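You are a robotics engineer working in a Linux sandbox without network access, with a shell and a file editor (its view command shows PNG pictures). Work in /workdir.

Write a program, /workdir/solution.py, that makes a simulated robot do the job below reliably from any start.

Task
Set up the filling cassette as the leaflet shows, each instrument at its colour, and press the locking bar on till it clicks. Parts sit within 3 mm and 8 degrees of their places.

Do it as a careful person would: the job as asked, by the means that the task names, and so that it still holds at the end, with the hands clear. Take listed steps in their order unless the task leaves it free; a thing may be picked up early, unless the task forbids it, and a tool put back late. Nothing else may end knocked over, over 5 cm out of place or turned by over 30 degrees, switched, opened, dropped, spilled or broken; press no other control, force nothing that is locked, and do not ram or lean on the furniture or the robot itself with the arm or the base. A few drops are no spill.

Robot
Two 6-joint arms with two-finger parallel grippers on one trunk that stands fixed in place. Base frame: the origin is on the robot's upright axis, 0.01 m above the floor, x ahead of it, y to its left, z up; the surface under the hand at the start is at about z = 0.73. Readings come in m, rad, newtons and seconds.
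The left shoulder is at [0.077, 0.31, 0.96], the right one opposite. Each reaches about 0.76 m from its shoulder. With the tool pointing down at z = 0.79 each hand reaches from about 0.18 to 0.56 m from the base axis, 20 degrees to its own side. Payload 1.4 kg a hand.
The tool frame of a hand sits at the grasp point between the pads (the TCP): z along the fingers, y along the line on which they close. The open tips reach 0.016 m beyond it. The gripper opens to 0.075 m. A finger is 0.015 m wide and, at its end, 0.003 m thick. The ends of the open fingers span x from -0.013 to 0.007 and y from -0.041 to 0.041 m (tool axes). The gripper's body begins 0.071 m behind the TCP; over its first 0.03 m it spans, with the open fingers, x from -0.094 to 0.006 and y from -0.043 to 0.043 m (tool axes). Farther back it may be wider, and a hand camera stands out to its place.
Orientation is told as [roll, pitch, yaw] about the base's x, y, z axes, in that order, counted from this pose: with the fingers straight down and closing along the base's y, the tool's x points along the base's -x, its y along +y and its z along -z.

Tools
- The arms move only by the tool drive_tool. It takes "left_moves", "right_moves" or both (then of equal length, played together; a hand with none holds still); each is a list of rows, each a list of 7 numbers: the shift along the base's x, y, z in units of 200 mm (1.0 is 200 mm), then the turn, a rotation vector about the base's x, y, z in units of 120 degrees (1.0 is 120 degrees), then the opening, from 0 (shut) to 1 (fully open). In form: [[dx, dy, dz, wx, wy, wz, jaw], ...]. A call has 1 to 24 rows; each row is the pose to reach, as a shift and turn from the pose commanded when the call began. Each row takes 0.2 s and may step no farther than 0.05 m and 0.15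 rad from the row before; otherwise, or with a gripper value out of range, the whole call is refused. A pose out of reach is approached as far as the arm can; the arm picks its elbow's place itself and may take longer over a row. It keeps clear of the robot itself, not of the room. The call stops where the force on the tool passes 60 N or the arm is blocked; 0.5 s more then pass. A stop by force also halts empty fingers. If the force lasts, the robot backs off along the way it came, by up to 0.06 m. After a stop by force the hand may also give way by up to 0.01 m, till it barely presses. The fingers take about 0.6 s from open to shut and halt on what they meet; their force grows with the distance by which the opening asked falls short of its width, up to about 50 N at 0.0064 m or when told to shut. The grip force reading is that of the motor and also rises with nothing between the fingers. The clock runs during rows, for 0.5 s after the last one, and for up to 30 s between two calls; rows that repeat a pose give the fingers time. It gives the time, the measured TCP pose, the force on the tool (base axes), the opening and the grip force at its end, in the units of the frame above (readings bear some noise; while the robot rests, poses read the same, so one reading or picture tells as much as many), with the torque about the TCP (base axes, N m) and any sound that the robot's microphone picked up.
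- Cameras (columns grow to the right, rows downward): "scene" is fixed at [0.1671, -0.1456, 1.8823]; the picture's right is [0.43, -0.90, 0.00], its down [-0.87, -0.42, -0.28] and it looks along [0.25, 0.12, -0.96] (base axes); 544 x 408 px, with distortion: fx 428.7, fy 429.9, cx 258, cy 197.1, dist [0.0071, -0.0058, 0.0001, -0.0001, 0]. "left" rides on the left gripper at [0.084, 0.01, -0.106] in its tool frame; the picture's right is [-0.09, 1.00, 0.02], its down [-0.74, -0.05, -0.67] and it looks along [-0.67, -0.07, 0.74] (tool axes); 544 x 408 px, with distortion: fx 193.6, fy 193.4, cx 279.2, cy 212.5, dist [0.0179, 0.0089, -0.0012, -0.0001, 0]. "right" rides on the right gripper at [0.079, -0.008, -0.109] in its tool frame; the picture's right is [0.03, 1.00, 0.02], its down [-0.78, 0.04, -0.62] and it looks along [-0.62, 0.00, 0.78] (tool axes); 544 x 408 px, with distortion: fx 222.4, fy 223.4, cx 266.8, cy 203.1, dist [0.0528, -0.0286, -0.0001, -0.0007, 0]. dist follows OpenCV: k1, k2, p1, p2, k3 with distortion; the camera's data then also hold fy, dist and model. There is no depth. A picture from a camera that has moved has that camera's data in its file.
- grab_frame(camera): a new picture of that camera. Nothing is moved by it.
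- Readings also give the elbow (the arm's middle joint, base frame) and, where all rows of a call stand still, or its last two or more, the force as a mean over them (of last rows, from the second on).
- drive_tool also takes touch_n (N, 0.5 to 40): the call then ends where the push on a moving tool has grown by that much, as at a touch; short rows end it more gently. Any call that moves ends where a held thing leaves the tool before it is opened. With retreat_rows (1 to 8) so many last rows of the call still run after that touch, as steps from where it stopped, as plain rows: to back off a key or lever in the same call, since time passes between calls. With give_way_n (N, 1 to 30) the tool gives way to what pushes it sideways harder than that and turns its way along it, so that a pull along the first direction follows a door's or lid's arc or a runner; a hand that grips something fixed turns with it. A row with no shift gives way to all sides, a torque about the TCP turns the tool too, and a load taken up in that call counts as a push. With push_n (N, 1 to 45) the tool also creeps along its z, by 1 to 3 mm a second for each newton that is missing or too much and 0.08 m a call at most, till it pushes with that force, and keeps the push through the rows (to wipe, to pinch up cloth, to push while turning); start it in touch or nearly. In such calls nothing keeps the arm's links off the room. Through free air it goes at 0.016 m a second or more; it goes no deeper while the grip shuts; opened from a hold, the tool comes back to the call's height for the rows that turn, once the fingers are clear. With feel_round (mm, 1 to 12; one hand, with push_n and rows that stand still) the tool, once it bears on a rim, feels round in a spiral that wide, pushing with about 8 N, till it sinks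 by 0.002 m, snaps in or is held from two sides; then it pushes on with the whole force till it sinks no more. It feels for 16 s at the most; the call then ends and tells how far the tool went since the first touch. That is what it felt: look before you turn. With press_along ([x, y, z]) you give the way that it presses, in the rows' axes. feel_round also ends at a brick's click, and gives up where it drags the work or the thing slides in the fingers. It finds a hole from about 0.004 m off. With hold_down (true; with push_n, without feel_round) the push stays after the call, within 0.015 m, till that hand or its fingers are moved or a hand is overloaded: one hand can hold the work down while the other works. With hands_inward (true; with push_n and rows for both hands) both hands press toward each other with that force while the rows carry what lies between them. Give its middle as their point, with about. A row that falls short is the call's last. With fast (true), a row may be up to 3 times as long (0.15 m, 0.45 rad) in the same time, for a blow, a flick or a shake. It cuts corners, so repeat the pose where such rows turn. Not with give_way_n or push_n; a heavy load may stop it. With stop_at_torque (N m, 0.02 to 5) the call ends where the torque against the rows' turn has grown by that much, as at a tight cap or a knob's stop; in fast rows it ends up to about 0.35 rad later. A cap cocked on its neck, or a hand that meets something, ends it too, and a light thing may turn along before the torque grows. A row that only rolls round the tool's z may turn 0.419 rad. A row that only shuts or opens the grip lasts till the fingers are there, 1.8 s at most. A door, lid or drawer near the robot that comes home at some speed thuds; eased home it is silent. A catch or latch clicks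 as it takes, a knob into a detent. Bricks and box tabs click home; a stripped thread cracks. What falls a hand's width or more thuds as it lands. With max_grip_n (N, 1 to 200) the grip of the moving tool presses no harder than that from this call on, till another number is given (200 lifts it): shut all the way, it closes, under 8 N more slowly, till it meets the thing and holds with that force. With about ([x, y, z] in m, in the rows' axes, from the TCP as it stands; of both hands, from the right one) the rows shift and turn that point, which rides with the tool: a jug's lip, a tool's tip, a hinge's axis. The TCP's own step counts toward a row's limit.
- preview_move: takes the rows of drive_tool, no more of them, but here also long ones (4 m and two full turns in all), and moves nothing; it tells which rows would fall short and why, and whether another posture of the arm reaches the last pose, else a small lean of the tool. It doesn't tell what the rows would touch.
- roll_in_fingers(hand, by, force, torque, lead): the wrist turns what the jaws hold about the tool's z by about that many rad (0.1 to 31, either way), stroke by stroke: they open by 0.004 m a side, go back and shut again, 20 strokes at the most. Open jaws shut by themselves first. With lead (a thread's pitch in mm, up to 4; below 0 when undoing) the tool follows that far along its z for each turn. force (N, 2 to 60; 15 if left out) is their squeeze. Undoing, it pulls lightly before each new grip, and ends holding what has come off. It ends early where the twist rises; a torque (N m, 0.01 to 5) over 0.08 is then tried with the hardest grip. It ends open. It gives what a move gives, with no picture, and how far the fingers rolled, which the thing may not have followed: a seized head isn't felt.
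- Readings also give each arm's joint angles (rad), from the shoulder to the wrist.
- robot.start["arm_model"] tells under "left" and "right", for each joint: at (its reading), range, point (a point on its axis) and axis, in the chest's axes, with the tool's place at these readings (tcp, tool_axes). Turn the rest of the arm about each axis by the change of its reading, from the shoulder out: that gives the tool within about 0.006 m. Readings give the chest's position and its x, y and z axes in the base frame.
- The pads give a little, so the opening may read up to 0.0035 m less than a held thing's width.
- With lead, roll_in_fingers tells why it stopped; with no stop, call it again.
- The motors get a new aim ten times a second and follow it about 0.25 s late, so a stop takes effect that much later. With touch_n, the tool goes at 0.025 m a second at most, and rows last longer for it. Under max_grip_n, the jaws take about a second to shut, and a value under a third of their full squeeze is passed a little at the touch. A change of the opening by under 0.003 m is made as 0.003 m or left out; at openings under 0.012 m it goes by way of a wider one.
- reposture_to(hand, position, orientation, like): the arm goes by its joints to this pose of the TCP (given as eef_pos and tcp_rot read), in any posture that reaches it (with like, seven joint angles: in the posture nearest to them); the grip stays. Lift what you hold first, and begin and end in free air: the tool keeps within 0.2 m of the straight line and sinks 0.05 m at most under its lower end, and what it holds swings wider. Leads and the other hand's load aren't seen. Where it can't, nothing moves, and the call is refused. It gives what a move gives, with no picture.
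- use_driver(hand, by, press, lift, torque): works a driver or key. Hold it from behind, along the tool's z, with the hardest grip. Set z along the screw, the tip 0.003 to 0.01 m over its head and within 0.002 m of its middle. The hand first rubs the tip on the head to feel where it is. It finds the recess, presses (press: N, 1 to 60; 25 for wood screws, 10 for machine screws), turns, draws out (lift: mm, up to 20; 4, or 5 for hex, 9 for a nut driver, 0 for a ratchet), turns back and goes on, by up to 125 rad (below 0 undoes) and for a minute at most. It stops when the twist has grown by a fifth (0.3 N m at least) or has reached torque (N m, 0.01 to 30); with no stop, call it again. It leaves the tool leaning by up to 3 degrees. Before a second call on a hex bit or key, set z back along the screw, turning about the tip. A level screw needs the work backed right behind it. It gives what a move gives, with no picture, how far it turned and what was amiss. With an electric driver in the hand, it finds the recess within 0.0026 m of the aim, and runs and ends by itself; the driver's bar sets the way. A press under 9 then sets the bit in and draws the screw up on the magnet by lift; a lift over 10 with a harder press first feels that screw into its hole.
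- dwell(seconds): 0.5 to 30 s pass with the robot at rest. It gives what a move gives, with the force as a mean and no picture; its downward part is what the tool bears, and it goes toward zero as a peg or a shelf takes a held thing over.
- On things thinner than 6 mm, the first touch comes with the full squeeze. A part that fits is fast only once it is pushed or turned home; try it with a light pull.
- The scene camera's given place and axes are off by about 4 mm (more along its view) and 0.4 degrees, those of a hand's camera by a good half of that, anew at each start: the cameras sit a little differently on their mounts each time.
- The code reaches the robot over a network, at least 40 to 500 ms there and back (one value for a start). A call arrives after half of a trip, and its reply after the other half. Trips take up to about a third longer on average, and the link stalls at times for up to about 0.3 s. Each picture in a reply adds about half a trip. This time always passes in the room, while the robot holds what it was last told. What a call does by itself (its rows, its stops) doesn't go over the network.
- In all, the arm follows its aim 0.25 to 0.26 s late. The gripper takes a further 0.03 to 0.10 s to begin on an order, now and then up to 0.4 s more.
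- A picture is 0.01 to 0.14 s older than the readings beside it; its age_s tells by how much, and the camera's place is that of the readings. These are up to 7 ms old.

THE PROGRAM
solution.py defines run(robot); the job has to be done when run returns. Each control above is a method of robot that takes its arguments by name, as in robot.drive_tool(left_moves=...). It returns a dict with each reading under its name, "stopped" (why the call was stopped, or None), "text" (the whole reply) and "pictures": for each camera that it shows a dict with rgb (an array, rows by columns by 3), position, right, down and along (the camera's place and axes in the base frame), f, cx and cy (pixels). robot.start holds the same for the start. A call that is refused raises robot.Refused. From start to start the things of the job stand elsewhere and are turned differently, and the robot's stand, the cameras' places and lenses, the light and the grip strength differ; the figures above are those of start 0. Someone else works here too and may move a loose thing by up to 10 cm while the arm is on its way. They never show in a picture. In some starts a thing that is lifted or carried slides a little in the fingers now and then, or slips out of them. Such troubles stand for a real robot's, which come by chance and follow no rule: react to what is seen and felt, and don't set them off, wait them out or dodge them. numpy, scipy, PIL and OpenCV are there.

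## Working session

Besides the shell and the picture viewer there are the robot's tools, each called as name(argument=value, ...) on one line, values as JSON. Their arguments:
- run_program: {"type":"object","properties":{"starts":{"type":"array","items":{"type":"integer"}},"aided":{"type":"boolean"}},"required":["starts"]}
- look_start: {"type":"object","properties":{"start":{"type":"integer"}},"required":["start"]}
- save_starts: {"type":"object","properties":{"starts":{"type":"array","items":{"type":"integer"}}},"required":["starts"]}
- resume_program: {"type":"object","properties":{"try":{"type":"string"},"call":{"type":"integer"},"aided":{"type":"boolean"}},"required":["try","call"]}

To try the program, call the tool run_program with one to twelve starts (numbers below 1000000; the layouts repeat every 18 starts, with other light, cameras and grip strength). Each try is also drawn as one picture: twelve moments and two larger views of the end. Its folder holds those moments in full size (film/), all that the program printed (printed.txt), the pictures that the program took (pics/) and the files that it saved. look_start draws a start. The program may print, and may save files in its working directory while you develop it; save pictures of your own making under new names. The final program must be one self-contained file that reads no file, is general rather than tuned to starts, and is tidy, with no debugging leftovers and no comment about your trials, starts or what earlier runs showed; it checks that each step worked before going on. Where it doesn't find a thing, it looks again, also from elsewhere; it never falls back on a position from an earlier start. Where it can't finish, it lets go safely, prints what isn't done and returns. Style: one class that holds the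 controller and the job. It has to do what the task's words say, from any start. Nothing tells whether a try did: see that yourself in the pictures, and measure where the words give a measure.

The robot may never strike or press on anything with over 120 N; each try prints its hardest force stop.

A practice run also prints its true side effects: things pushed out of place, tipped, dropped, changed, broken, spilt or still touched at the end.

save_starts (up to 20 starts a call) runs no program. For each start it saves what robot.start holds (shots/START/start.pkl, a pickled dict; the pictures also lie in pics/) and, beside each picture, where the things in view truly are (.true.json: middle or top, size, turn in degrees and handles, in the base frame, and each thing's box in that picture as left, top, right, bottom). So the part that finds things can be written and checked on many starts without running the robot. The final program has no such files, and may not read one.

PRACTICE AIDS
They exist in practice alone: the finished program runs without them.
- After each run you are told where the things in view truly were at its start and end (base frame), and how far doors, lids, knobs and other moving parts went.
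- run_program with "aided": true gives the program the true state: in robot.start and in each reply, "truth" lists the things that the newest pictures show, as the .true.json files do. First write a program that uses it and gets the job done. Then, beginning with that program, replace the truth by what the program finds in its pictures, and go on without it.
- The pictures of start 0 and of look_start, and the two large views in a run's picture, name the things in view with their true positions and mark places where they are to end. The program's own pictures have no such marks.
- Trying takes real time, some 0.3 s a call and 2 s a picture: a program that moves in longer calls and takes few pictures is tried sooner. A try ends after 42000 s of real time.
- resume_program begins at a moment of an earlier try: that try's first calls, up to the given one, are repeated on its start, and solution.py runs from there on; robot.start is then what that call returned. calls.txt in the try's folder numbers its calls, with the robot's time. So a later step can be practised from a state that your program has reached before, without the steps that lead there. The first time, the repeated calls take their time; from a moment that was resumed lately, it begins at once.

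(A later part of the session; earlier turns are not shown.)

```bash
cd /workdir && ls && wc -l src/*.py dev/*.py && cat build.sh && cat src/3c_job.py
```

```text
__pycache__
a1.pkl
a1.py
a2.py
a3.py
brief.py
build.sh
c1.py
c2.pkl
c2.py
cal1.pkl
cal16.pkl
cal7.pkl
cam.py
cas0.py
cr.py
dev
drops.py
e1.py
e10.py
e11.py
e12.py
e13.py
e14.py
e15.py
e16.py
e17.py
e18.py
e19.py
e2.py
e20.py
e21.py
e22.pkl
e22.py
e23.py
e24.py
e25.py
e26.py
e27.py
e28.py
e3.py
e4.npy
e4.py
e5.py
e6.py
e7.py
e8.npy
e8.py
e9.py
ed.py
fin.py
g1.pkl
g1.py
g2.py
h1.py
h2.pkl
h2.py
h3.py
job.py
k1.py
k2.py
kin.py
m1.py
m2.py
m3.py
m4.pkl
m4.py
m5.py
m6.py
moved.py
p1.py
pics
rec.py
runs
seg.sh
shots
show.py
side.py
slip.py
solution.py
src
src_v2
src_v3
src_v4
start0
t1.py
t2.py
t3.py
t4.py
tab.py
tab.txt
tomo.py
v
xp.py
z.py
  160 src/1a_geo.py
  170 src/1b_shapes.py
  207 src/2a_vis.py
  261 src/2b_parts.py
   75 src/2c_plan.py
  237 src/3a_job.py
  302 src/3b_job.py
  296 src/3c_job.py
   24 dev/base.py
   20 dev/drop.py
   26 dev/fine.py
   16 dev/full.py
   25 dev/model.py
 1819 total
#!/bin/bash
cd /workdir
cat src/*.py dev/base.py > job.py
if [ -n "$1" ]; then cat job.py $(for t in "$@"; do echo dev/$t.py; done) > solution.py; else cat src/*.py | grep -v '#dev$' > solution.py; fi
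python3 -m py_compile solution.py

    # ------------------------------------------------------------ taking

    def near_seat(self, part):
        return max(self.offset(part, part.pose, self.seat(part))) < 0.008

    def approach(self, part, boldness):
        """Brings a hand over the part and measures it there; gives the move."""
        for _ in range(3):
            move = self.plan(part, boldness)
            log('PLAN', self.robot.n, part.name, move.hand, angles(part.pose @ move.grip), '>', angles(move.goal @ move.grip), 'cost %.1f' % move.cost, apply(move.grip, PAD) * 1e3, '' if move.final else move.goal[:3, 3] * 1e3)  #dev
            self.bring_in(move.hand, raised(part.pose @ move.grip, 0.055))
            view = self.look(move.hand)
            if self.over_cassette(part.pose):
                self.sight_cassette(view)
            move.inside = self.near_seat(part) and self.judge(view, part, 0)
            moved = 0 if move.inside else self.locate(view, part, 0.004)
            self.survey(view, part)
            crowded = crowding(self.room(part, part.pose), (part.pose @ move.grip)[None], np.array([move.width]))
            if moved < 0.008 and np.isfinite(crowded):
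                return move
        raise RuntimeError(f"the {part.name} could not be measured")

    def pick(self, part, move):
        hand, arm = move.hand, self.arms[move.hand]
        arm.jaw = (move.width + 2 * PLAY) / JAW
        tip = apply(part.pose @ move.grip, gripper_points(move.width))[:, 2].min()
        above = np.vstack(self.solids(part))[:, 2].max() - tip + 0.005
        self.move(hand, raised(part.pose @ move.grip, above + 0.002), step=0.015)
        if move.inside:
            self.sight_cassette(self.look(hand))
        elif self.locate(self.look(hand), part, 0.0015) > 0.006:
            raise RuntimeError(f"the {part.name} has moved")
        grasp = part.pose @ move.grip
        self.settle(hand, raised(grasp, above), 0.001)
        self.sink(hand, raised(grasp, 0.0005))
        self.settle(hand, grasp, 0.0009)
        log('   at grasp', difference(self.tool(hand), grasp) * 1e3)  #dev
        if self.tool(hand)[2, 3] > grasp[2, 3] + 0.003:
            raise RuntimeError(f"the fingers did not get round the {part.name}")
        self.set_jaw(hand, 0, max_grip_n=GRIP_FORCE)
        log('   gap %.1f' % ((self.gap(hand) - move.width) * 1e3), self.reply[hand + '_grip_force'])  #dev
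        if abs(self.gap(hand) - move.width + MM) > 3.5 * MM:
            raise RuntimeError(f"the {part.name} is not in the fingers")
        view = self.look(hand)
        if move.inside:
            self.sight_cassette(view)
        part.last = part.pose
        self.take_hold(view, part, move.grip)
        if not self.over_cassette(part.last) and not any(norm(T - part.last) < 0.02 for _, T in self.vacated):
            self.vacated.append((part.kind, self.at_rest(part, part.last) if part.kind is HANDLE
                                 else self.upright(part, part.last)))

    def fit_held(self, view, slide, pivot):
        """A fit of the held part, which may have slid and turned in the fingers by about this much; or None."""
        arm = self.arms[view.name]
        part, guess = arm.held, view.tool @ arm.anchor
        spread = np.diag([slide, 0.3 * min(slide, 0.002), slide, 0.01, pivot, 0.01])
        fit = fit_part(view, part, guess, view.tool @ pose(PAD), spread, self.unit, self.screens(part))
        log_fit(view, part, guess, fit)  #dev
        return fit if convincing(part, fit) else None

    def take_hold(self, view, part, grip):
        """Notes how a part sits in the fingers. A rail shrinks in the grip, so its distance stays as it was."""
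        arm = self.arms[view.name]
        hold = inv(view.tool) @ part.pose
        hold = pose(-ACROSS * apply(hold @ grip, PAD)[1]) @ hold
        arm.held, arm.anchor, arm.lifted = part, hold, False
        for slide in (0.003 if part.kind is RAIL else 0.002, 0.001):
            fit = self.fit_held(view, slide, 0.05 if part.kind is RAIL else 0.017)
            arm.anchor = inv(view.tool) @ fit.pose if fit else arm.anchor
        sight = (PAD - arm.mount[:3, 3]) / norm(PAD - arm.mount[:3, 3])
        farther = sight @ (apply(hold @ grip, PAD) - apply(arm.anchor @ grip, PAD))
        arm.bias = pose(sight * (farther if part.kind is RAIL else MM if part.kind is HANDLE else 0))
        arm.hold = arm.bias @ arm.anchor

    def sight_held(self, view):
        """Measures how the part sits in the fingers now. The farther it seems to have slid, the better that must fit."""
        arm = self.arms[view.name]
        best = self.fit_held(view, 0.0008, 0.017)
        for slide in (0.003, 0.009):
            fit = self.fit_held(view, slide, 25 * slide)
            if fit and (not best or fit.edge > best.edge + 0.05):
                distance = max(self.offset(arm.held, fit.pose, view.tool @ arm.anchor))
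                if merit(fit) - 15 * min(distance, 0.015) > max(merit(best) + 0.07, 0.6):
                    best, arm.anchor = fit, inv(view.tool) @ fit.pose
                    log('   SLID', view.n)  #dev
        arm.hold = arm.bias @ (inv(view.tool) @ best.pose if best else arm.anchor)
        arm.held.pose = view.tool @ arm.hold

    # ------------------------------------------------------------ setting down

    def carry(self, hand, goal, height):
        """Lifts the held part just clear of everything and takes it to this height over a goal."""
        arm = self.arms[hand]
        part, here, there = arm.held, self.tool(hand), goal @ inv(arm.hold)
        top = max(solid[:, 2].max() for solid in self.obstacles(part)) + 0.012
        load = np.vstack(self.solids(part, arm.hold) + gripper_hulls(self.gap(hand)))
        up, down = (max(top - apply(T, load)[:, 2].min(), 0.014, least) for T, least in ((here, 0), (there, height)))
        arm.lifted = True
        self.move(hand, raised(here, 0.012), step=0.006)
        self.move(hand, raised(here, up), raised(there, down), raised(there, height), step=0.025)

    def measure(self, move):
        """Sees the held part and the cassette in one picture, and from that the pose that the part is to end in."""
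        part = self.arms[move.hand].held
        if self.gap(move.hand) < 0.5 * move.width:
            raise RuntimeError(f"the {part.name} has slipped out")
        view = self.look(move.hand)
        self.sight_held(view)
        if move.guided:
            self.sight_cassette(view)
            move.goal = self.cassette @ move.relative
        if len(part.turns) > 2 and move.goal[2, 2] > 0.999:
            spin = inv(move.goal) @ part.pose
            move.goal = move.goal @ pose(R=rot(UP * np.arctan2(spin[1, 0], spin[0, 0])))
        log('   error', view.n, untwist(inv(move.goal) @ part.pose) * 1e3)  #dev

    def align(self, move, aside, tolerance):
        """Steers the held part till it hangs at this offset from its goal."""
        arm = self.arms[move.hand]
        for count in range(4):
            sideways, vertical = self.offset(arm.held, arm.held.pose, pose(aside) @ move.goal)
            if sideways < tolerance * (1 + 0.2 * count) and vertical < 0.0028:
                return
            target = pose(aside) @ move.goal @ inv(arm.hold)
            if joints(move.hand, target)[1] < 0:
                raise RuntimeError(f"the {arm.held.name} has turned too far in the fingers")
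            self.settle(move.hand, target, 0.75 * tolerance)
            self.measure(move)

    def lower(self, part, move):
        """Carries the part to its goal and lowers it; where it meets an edge, lifts it and tries a little aside."""
        hand, arm, entry = move.hand, self.arms[move.hand], part.kind.entry * self.unit
        self.carry(hand, move.goal, entry + 0.016)
        for aside in np.array([0, 0, 1.3, -1.3, 2.6, -2.6]) * MM:
            self.measure(move)
            self.align(move, UP * (entry + 0.004) + aside * self.tool(hand)[:3, 0],
                       part.kind.aim * MM if move.guided else 2 * MM)
            self.sink(hand, move.goal @ inv(arm.hold))
            self.measure(move)
            sideways, vertical = self.offset(part, part.pose, move.goal)
            log('   down %.1f %.1f' % (sideways * 1e3, vertical * 1e3), self.reply[hand + '_contact_force'])  #dev
            if vertical < entry - 0.0028 or self.clicked or not move.final:
                arm.lifted = False
                return
            self.shift(hand, np.r_[0, 0, entry + 0.006, 0, 0, 0])
        raise RuntimeError(f"the {part.name} does not go in")

    def put(self, part, move):
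        """Sets the held part down where the move ends. One that is in its seat already need not be lifted."""
        if not (move.final and move.inside and (part.kind is HANDLE or part.kind is BAR)):
            self.lower(part, move)
        if part.kind is BAR and move.final:
            self.press(move.hand)
        elif part.kind is HANDLE and move.final:
            self.centre(move)
        self.let_go(move.hand)

    def centre(self, move):
        """Moves an instrument along its notches, just off their bottom, till it lies midway."""
        arm = self.arms[move.hand]
        for count in range(4):
            seat = self.seat(arm.held)
            along, across, high = (inv(seat) @ arm.held.pose)[:3, 3]
            if abs(along) < 0.0007 + 0.0001 * count and high < 0.003:
                return
            self.steer(move.hand, pose(seat[:3, :3] @ [-along, -across / 2, 0.0015 - high]) @ self.tool(move.hand), 0.8)
            self.measure(move)

    def press(self, hand):
        """Pushes down, harder each time, till the click is heard; then takes the push off."""
        arm = self.arms[hand]
        self.set_jaw(hand, 0, max_grip_n=200)
        for force in (8, 18, 30, 45):
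            if not self.clicked:
                self.drive(hand, [arm.command] * 8, push_n=force, press_along=[0, 0, -1])
                log('   pressed', force, self.reply[hand + '_contact_force'], difference(self.read(hand), arm.command) * 1e3)  #dev
        for depth in () if self.clicked else (0.004, 0.004, -0.008):
            self.shift(hand, np.r_[0, 0, -depth, 0, 0, 0])
            log('   pressed', 50, self.reply[hand + '_contact_force'], difference(self.read(hand), arm.command) * 1e3)  #dev
        self.drive(hand, [arm.command] * 12, push_n=2, press_along=[0, 0, -1])
        arm.doubt = 1.0
        log('   after', self.reply[hand + '_contact_force'], difference(self.read(hand), arm.command) * 1e3); self.look(hand)  #dev

    def let_go(self, hand):
        """Opens the fingers a little and lifts the hand clear."""
        arm = self.arms[hand]
        arm.held = None
        if arm.jaw == 0:
            self.set_jaw(hand, self.gap(hand) + 2 * PLAY + MM)
        if self.tool(hand)[2, 3] < self.table + 0.07:
            self.shift(hand, np.r_[0, 0, 0.015, 0, 0, 0])
            self.move(hand, raised(self.tool(hand), 0.04))
            log('   clear', difference(self.read(hand), arm.command) * 1e3)  #dev

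    def back_out(self, hand):
        """After a setback: a part that is still carried goes back where it came from, and the hand lets go."""
        arm = self.arms[hand]
        with suppress(RuntimeError):
            if arm.held and arm.lifted and self.gap(hand) > 0.004:
                self.carry(hand, arm.held.last, 0.008)
                self.shift(hand, np.r_[0, 0, -0.008, 0, 0, 0], touch_n=8)
        for _ in range(2):
            with suppress(RuntimeError):
                return self.let_go(hand)

    # ------------------------------------------------------------ the steps

    def inspect(self, place):
        """A picture from above of a place in the cassette, with the cassette measured in it."""
        aim = apply(self.cassette, np.array([place[0], place[1], 15]) * self.unit)
        view = self.look_at(aim, 0.19) or self.look_at(aim, 0.26)
        if view is None:
            raise RuntimeError("the cassette is out of reach")
        self.sight_cassette(view)
        return view

    def attempt(self, part, boldness, leeway):
        """One move of a part toward its seat, and a look at how it sits."""
        if self.astray:
            self.regain_cassette()
        if part.pose is None:
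            self.search(part)
        move = self.approach(part, boldness)
        self.clicked = False
        self.pick(part, move)
        self.put(part, move)
        part.last = part.pose
        if move.final:
            view = self.inspect(part.place)
            if not self.judge(view, part, leeway):
                self.locate(view, part, 0.004)

    def install(self, part):
        """Brings a part to its seat, in as many moves as it takes."""
        count, setbacks = 0, []
        while not part.seated:
            if count > 11 or len(setbacks) > 6:
                raise RuntimeError(setbacks[-1] if setbacks else f"the {part.name} does not come to sit in its place")
            try:
                self.attempt(part, 0.4 * len(setbacks), min(part.kind.leeway + 0.1 * count, 2.7) * MM)
            except RuntimeError as error:
                log('SETBACK', self.robot.n, error)  #dev
                setbacks.append(str(error))
                for hand in HANDS:
                    self.back_out(hand)
                if part.pose is not None:
                    part.last, part.pose = part.pose, None
            if part.kind is BAR:
                part.seated = self.clicked
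            count += 1

    def review(self):
        """Looks over the whole cassette: is each part still in its seat?"""
        spots = np.array([-76, 28, 110])
        for x in spots:
            if self.astray:
                self.regain_cassette()
            view = self.inspect([x, 0])
            for part in self.parts:
                if part.seated and x == spots[abs(spots - part.place[0]).argmin()]:
                    self.judge(view, part, 2.6 * MM)

    def assemble(self):
        """The leaflet's steps. The bar goes on only when all else is seen in its seat."""
        contents = self.parts[:-1]
        self.calibrate()
        for part in self.parts:
            with suppress(RuntimeError):
                if part.pose is None:
                    self.search(part)
        for _ in range(3):
            for part in contents:
                self.install(part)
            with suppress(RuntimeError):
                self.review()
                if all(part.seated for part in contents):
                    break
        for part in self.parts:
            self.install(part)

    def run(self):
        try:
            self.assemble()
            print("The cassette is set up, and the locking bar has clicked.")
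        except (RuntimeError, self.robot.Refused) as error:
            print(f"Stopped: {error}. Not done: {', '.join(part.name for part in self.parts if not part.seated)}.")
        for hand in HANDS:
            with suppress(RuntimeError, self.robot.Refused):
                self.back_out(hand)
                self.park(hand)


def run(robot):
    CassetteJob(robot).run()
```

```bash
cd /workdir && cat src/3b_job.py
```

```text
    # ------------------------------------------------------------ keeping track of things

    def seat(self, part):
        return self.cassette @ pose(part.place * self.unit) @ turn("z", part.yaw)

    def solids(self, part, T=None):
        return [apply(part.pose if T is None else T, solid * self.unit) for solid in part.kind.solids]

    def foot(self, part, T):
        return apply(T, part.kind.shape.corners * self.unit)[:, 2].min()

    def others(self, part=None):
        return [other for other in self.parts if other is not part and other.pose is not None]

    def screens(self, part):
        """Everything that may hide some of this part."""
        return self.others(part) + [Record(pose=self.cassette, kind=PATTERN.kind)]

    def over_cassette(self, T):
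        return (abs((inv(self.cassette) @ T)[:2, 3]) < np.array([145, 95]) * self.unit).all()

    def offset(self, part, T, goal):
        """The largest distance, sideways and in height, of the part's ends from where they should be."""
        points = part.kind.ends * self.unit
        error = min((apply(T @ option, points) - apply(goal, points) for option in part.turns[:2]), key=norm)
        return norm(error[:, :2], axis=1).max(), abs(error[:, 2]).max()

    def move_cassette(self, found):
        """Takes a new pose for the cassette and for all that lies in it."""
        held = [arm.held for arm in self.arms.values()]
        for part in self.others():
            if self.over_cassette(part.pose) and not any(part is other for other in held):
                part.pose = found @ inv(self.cassette) @ part.pose
        self.cassette = found

    def sight_cassette(self, view):
        """Measures the cassette's pose anew, as this hand in this posture sees it."""
        level = self.levelled(self.cassette, self.table + FLOOR_HEIGHT * self.unit)
        for guess, shift in ((self.cassette, 0.0025), (level, 0.002), (level, 0.005)):
            found = track_cassette(view, guess, shift, self.unit, self.others())
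            log('    cassette', None if found is None else difference(found, self.cassette) * 1e3)  #dev
            if found is not None:
                return self.move_cassette(found)
        self.astray = True
        raise RuntimeError("the cassette is not where it was")

    def regain_cassette(self):
        """Finds the cassette after it has been moved."""
        hand = HANDS[int(self.cassette[1, 3] + self.chance.normal(0, 0.05) > 0)]
        self.park(HANDS[hand == HANDS[0]])
        self.arms[hand].jaw = 1.0
        self.move_cassette(self.levelled(self.find_cassette(hand)[1], self.table + FLOOR_HEIGHT * self.unit))
        self.astray = False

    def at_rest(self, part, T, limit=0.03):
        """The pose with a tilt under the limit taken out; an instrument's roll is taken as none."""
        if part.kind is HANDLE:
            slope = np.arcsin(T[2, 0]) if abs(T[2, 0]) > limit else 0.0
            return pose(T[:3, 3], rot(UP * np.arctan2(T[1, 0], T[0, 0])) @ rot(-ACROSS * slope))
        index = abs(T[2, :3]).argmax()
        lean = np.cross(T[:3, index] * np.sign(T[2, index]), UP)
        middle = pose(part.kind.shape.points.mean(0) * self.unit)
        return nudged(T @ middle, np.r_[0, 0, 0, lean]) @ inv(middle) if norm(lean) < limit else T

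    def grounded(self, part, T):
        """The pose, raised so that the part does not reach into the cassette's floor."""
        return raised(T, max(-self.foot(part, inv(self.cassette) @ T), 0)) if self.over_cassette(T) else T

    def fit(self, view, part, guess, frame, spread):
        """A fit of a lying part, with what its outline leaves open settled by other signs; or None."""
        fit = fit_part(view, part, guess, frame, spread, self.unit, self.screens(part))
        if fit and part.kind is STAND:
            fit.pose = by_the_burs(view, fit.pose, self.unit)
        if fit and part.kind is RAIL:
            shift = by_the_ends(view, fit.pose, self.unit) @ inv(fit.pose)
            if norm(shift[:3, 3]) > MM:
                other = fit_part(view, part, shift @ fit.pose, shift @ frame, spread, self.unit, self.screens(part))
                fit = max(fit, other, key=merit)
        log_fit(view, part, guess, fit)  #dev
        return fit

    def refit(self, view, part, guess, shift, depth, tilt=0.005):
        """A convincing fit of a lying part within about this shift, depth and tilt of a guess; or None."""
        guess = self.at_rest(part, guess)
        corners = part.kind.shape.corners * self.unit
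        yaw = 1e-4 if len(part.turns) > 2 and abs(guess[2, 2]) > 0.9 else min(shift / corners.max(), 0.15)
        frame = guess if part.kind is HANDLE else pose(apply(guess, corners.mean(0)))
        spread = np.diag([shift, shift, 0, 1e-4 if part.kind is HANDLE else tilt, tilt, yaw])
        eye = apply(inv(frame), view.camera[:3, 3])
        spread[2, :3] = depth * eye / norm(eye)
        fit = self.fit(view, part, guess, frame, spread)
        return fit if convincing(part, fit) else None

    def locate(self, view, part, shift):
        """Measures the pose of a lying part from close by; gives how far it is from where it was thought to be."""
        before, level = part.pose, self.at_rest(part, part.pose, 0.5)
        depth = 0.0015 + 1.5 * shift
        fits = [self.refit(view, part, level, shift, depth)]
        if not fits[0] or fits[0].edge < 0.5 or not np.allclose(level, self.at_rest(part, before)):
            fits += [self.refit(view, part, level, 2 * shift, depth),
                     self.refit(view, part, before, shift, depth, 30 * shift)]
        best = fits[np.argmax([merit(fit) - 0.05 * rank for rank, fit in enumerate(fits)])]
        if best is None:
            part.last, part.pose = before if part.last is None else part.last, None
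            raise RuntimeError(f"the {part.name} is not where it was")
        part.last = part.pose = self.grounded(part, best.pose)
        return max(self.offset(part, part.pose, before))

    def judge(self, view, part, leeway):
        """Looks whether a part is in its seat; it counts as seated within the leeway of its place."""
        seat = self.seat(part)
        spreads = [np.diag([0.002, 0.0015, rise, 15 * rise, 15 * rise, 0.015]) for rise in (0.00005, 0.003)]
        fit, loose = (self.fit(view, part, seat, seat, spread) for spread in spreads)
        inside = convincing(part, fit) and (abs((inv(seat) @ fit.pose)[:3, 3]) < [0.007, 0.003, 0.003]).all()
        if inside and loose and loose.edge > fit.edge + 0.06:
            inside = self.offset(part, loose.pose, seat)[1] < 0.0035
        part.seated = inside and norm((inv(seat) @ fit.pose)[:2, 3] * [1, part.kind is not HANDLE]) < leeway
        log('  JUDGE', view.n, part.name, part.seated, fit and untwist(inv(seat) @ fit.pose)[:3] * 1e3, fit and '%.2f' % fit.edge)  #dev
        if inside:
            part.pose = fit.pose
        return inside

    def detect(self, view, part, around, toppled):
        """Looks for a part anywhere in a picture of a place; for a small one, toppled only if so told."""
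        best, lead = None, 0.55
        for rest in part.kind.rests if toppled or part.kind.long else part.kind.rests[:1]:
            for support in (16, 3) if part.kind is HANDLE else (5,):
                for T in part_candidates(view, part, rest, np.r_[around, self.table + support * self.unit], self.unit):
                    for tilt in (0.005, 0.15) if toppled else (0.005,):
                        fit = self.refit(view, part, T, 0.004, 0.004 + 0.03 * tilt, tilt)
                        score = merit(fit) + (0.1 if rest[2, 2] > 0.9 else -0.1) - 0.7 * tilt
                        if score > lead and fit.share > (0.5 if toppled else 0.7) and self.possible(part, fit.pose):
                            best, lead = self.grounded(part, self.at_rest(part, fit.pose)), score
        if best is not None and len(part.turns) == 1:
            lead = mirror_lead(view, best, self.unit) + (0 if part.last is None else 0.06 * best[:3, 0] @ part.last[:3, 0])
            log('    mirror', lead)  #dev
            best = None if abs(lead) < 0.04 else best @ turn("z", 0 if lead > 0 else 180)
        part.pose = best
        if best is not None: log('  found', view.n, part.name, best[:3, 3] * 1e3, best[2, :3])  #dev

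    def possible(self, part, T):
        """Whether a part could lie at this pose: about on the table, within reach, and not inside another part."""
        for other in self.others(part):
            corners = other.kind.shape.corners
            middle = apply(inv(other.pose) @ T, part.kind.shape.corners.mean(0) * self.unit) / self.unit
            if ((middle > corners.min(0) - 2) & (middle < corners.max(0) + 2)).all():
                return False
        if any(self.offset(part, T, mirage)[0] < 0.02 for mirage in part.mirages):
            return False
        reach = min(norm((T[:3, 3] - shoulder(hand))[:2]) for hand in HANDS)
        return reach < 0.72 and -0.008 < self.foot(part, T) - self.table < 0.04

    def look_at(self, aim, distance, heading=0):
        """A picture of a place on the table by the hand that gets there best; None if neither does."""
        poses, costs = [], []
        for yaw in range(-90, 91, 15):
            for pitch in range(-20, 31, 10):
                T = pose(aim) @ turn("z", yaw) @ turn("y", -pitch) @ DOWN
                poses.append(T @ pose(np.array([0.33, 0, -0.94]) * distance - [0.08, 0, -0.11]))
                costs.append(abs(pitch + 5) / 20 + abs(yaw - heading) / 60 + 100 * (poses[-1][2, 3] < self.table + 0.08))
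        costs = np.array([costs + reach_cost(hand, np.array(poses)) for hand in HANDS])
        costs += [[norm(self.tool(hand)[:2, 3] - aim[:2])] for hand in HANDS]
        if costs.min() > 100:
            return None
        side, index = np.unravel_index(costs.argmin(), costs.shape)
        self.bring_in(HANDS[side], poses[index])
        return self.look(HANDS[side])

    def confirm(self, view, part):
        """Looks at a find from another side; one that does not show there is taken back."""
        heading = np.degrees(np.arctan2(-view.tool[0, 1], view.tool[1, 1]))
        view = self.look_at(part.pose[:3, 3], 0.19, heading - np.copysign(55, heading))
        part.mirages.append(part.pose)
        with suppress(RuntimeError):
            if view:
                self.locate(view, part, 0.003)

    def search(self, part):
        """Looks where the part was last, or beside its fellows, and from there on over the table."""
        fellows = [other for other in self.parts if (other.kind is HANDLE) == (part.kind is HANDLE)]
        places = [np.array([x, y]) for x in (0.3, 0.42, 0.54) for y in np.arange(-0.54, 0.5, 0.17)]
        lost, visited, part.mirages = part.last is not None, [], []
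        for count in range(16):
            near = [other.pose[:2, 3] for other in fellows if other.pose is not None and not other.seated]
            likely = self.cassette[:2, 3] + ([0, 0.3] if part.kind is HANDLE else [0.02, -0.32])
            likely = part.last[:2, 3] if lost else np.mean(near, 0) if near else likely
            fresh = [p for p in [likely + [x, 0] for x in (0, 0.07, -0.075)] + places
                     if all(norm((p - seen) * [1, 0.6]) > 0.05 for seen in visited)]
            visited.append(min(fresh or places, key=lambda p: norm(p - likely)))
            distance = 0.27 if part.kind is HANDLE and (count or not lost) else 0.22
            view = self.look_at(np.r_[visited[-1], self.table + 0.02], distance, self.chance.normal(0, 30) * (count > 1))
            log(' search', part.name, visited[-1] * 1e3)  #dev
            for other in fellows if view else ():
                if other.pose is None:
                    self.detect(view, other, visited[-1], other is part and (lost or count > 6))
            if part.pose is not None and lost and part.colour not in HUES:
                self.confirm(view, part)
            if part.pose is not None:
                return
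        raise RuntimeError(f"the {part.name} was not found")

    def survey(self, view, part):
        """Measures anew what lies around a part."""
        for other in self.others(part):
            if not other.seated and norm(other.pose[:3, 3] - part.pose[:3, 3]) < 0.08:
                fit = self.refit(view, other, other.pose, 0.003, 0.005)
                if fit and fit.share > 0.5:
                    other.pose = self.at_rest(other, fit.pose)

    # ------------------------------------------------------------ planning

    def obstacles(self, part):
        solids = [apply(self.cassette, solid * self.unit) for solid in CASSETTE]
        return solids + [solid for other in self.others(part) for solid in self.solids(other)]

    def room(self, part, T):
        """What stands around a part at this pose, with a tight and with an ample margin."""
        foot, middle = self.foot(part, T), T[:3, 3]
        solids = [box((-1, 2), (-1, 1), (min(foot, self.table + 0.007),))] + self.obstacles(part)
        if part.kind is HANDLE and foot > self.table + 0.009 and not self.over_cassette(T):
            solids += [apply(self.at_rest(part, T), rib * self.unit) for rib in RACK_RIBS]
        return Record(middle=middle, reliefs=[relief(middle, solids, MM), relief(middle, solids, 4.5 * MM)])

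    def best_move(self, part, start, goals, boldness=0.0):
        """The best hand, grip and end pose for carrying a part from a start to one place; or None."""
        tools, widths, costs = grips(part.kind, start, self.unit)
        costs = costs + boldness * self.chance.random(len(costs))
        ends = goals[:, None] @ tools
        total = np.array([costs + reach_cost(hand, start @ tools) + reach_cost(hand, ends) for hand in HANDS])
        total += lean_cost(start @ tools) + lean_cost(ends)
        usable = np.isfinite(total).any((0, 1))
        if not usable.any():
            return None
        total[..., usable] += crowding(self.room(part, start), start @ tools[usable], widths[usable])
        h, t, g = np.unravel_index(np.argsort(total, None)[:1500], total.shape)
        total = total[h, t, g] + crowding(self.room(part, goals[0]), ends[t, g], widths[g])
        i = total.argmin()
        move = Record(hand=HANDS[h[i]], grip=tools[g[i]], width=widths[g[i]], goal=goals[t[i]], cost=total[i])
        return move if np.isfinite(move.cost) else None

    def stopovers(self, part):
        """Free places where a part can be set down in order to take it anew."""
        size = part.kind.shape.corners.max()
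        spots = [T for kind, T in self.vacated if (kind is HANDLE) == (part.kind is HANDLE)
                 and kind.shape.corners.max() > 0.7 * size]
        if not part.kind.long:
            spots += [T @ pose(ALONG * x) for kind, T in self.vacated if kind is RAIL for x in (-0.06, 0.06)]
        if part.kind is HANDLE:
            spots += [self.seat(other) for other in self.parts if other.kind is HANDLE]
            spots += [self.cassette @ pose(np.array([-24, 0, 5]) * self.unit)]
        elif not self.over_cassette(part.pose):
            spots += [self.upright(part, part.pose)]
        points = (part.kind.shape.points[::7] * [1, 0.8, 0] + [0, 0, 3]) * self.unit
        solids = self.obstacles(part)
        return [T for T in spots if intrusion(relief(T[:3, 3], solids, 0.2 * MM), T[:3, 3], apply(T, points)) < 0]

    def upright(self, part, T):
        """The pose in which a part would stand where it lies."""
        return self.levelled(T, self.foot(part, T))

    def tipped_up(self, part, spot):
        """Poses over a spot from which a toppled part, let go, falls a quarter turn nearer to upright."""
        R, poses = part.pose[:3, :3], []
        axis = np.cross(R[:, 2], UP) if R[2, 2] > -0.7 else R[:, 0]
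        angle = np.arccos(R[2, 2]) if R[2, 2] > -0.7 else np.pi / 2
        standing = rot(axis / norm(axis) * angle) @ R
        heading = np.arctan2(spot[1, 0], spot[0, 0]) - np.arctan2(standing[1, 0], standing[0, 0])
        for yaw in (0, 180) if part.kind.long else range(0, 360, 30):
            for tilt in np.radians([25, 35, 42] if part.kind is BAR else [12, 24] if R[2, 2] > -0.7 else [24, 42]):
                T = pose(spot[:3, 3], rot(UP * (heading + np.radians(yaw))) @ rot(axis / norm(axis) * (angle - tilt)) @ R)
                poses.append(raised(T, spot[2, 3] - self.foot(part, T)))
        return np.array(poses)

    def laid_ready(self, part, spot):
        """Poses on a spot in which a toppled part lies as now: a long one along it, another with its top to the robot."""
        lying = resting(part.kind, pose(R=self.at_rest(part, part.pose, 0.5)[:3, :3]), self.unit)
        axis, wanted = (lying[:, 0], spot[:, 0]) if part.kind.long else (lying[:, 2], -ALONG)
        angle = np.degrees(np.arctan2(wanted[1], wanted[0]) - np.arctan2(axis[1], axis[0]))
        yaws = (0, 180) if part.kind.long else range(-80, 81, 20)
        return np.array([pose(spot[:3, 3]) @ turn("z", angle + yaw) @ lying for yaw in yaws])

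    def plan(self, part, boldness):
        """The next move that brings the part to its seat, or nearer to it."""
        seats = self.seat(part) @ np.array(part.turns)
        toppled = part.kind is not HANDLE and part.pose[2, 2] < 0.7
        best = final = self.best_move(part, part.pose, seats, boldness)
        spots = self.stopovers(part) if best is None or best.cost > 4.5 else []
        for spot in spots:
            goals = self.tipped_up(part, spot) if toppled else spot @ np.array(part.kind.turns)
            first = self.best_move(part, part.pose, goals, boldness)
            second = first and self.best_move(part, spot if toppled else first.goal, seats)
            if second and (best is None or first.cost + second.cost + 2 < best.cost):
                best = first
                best.cost += second.cost + 2
        for spot in spots if toppled else ():
            best = best or self.best_move(part, part.pose, self.laid_ready(part, spot), boldness)
        if best is None:
            raise RuntimeError(f"no grip brings the {part.name} to its place")
        best.final, best.guided = best is final, self.over_cassette(best.goal)
        best.relative = inv(self.cassette) @ best.goal
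        return best
```

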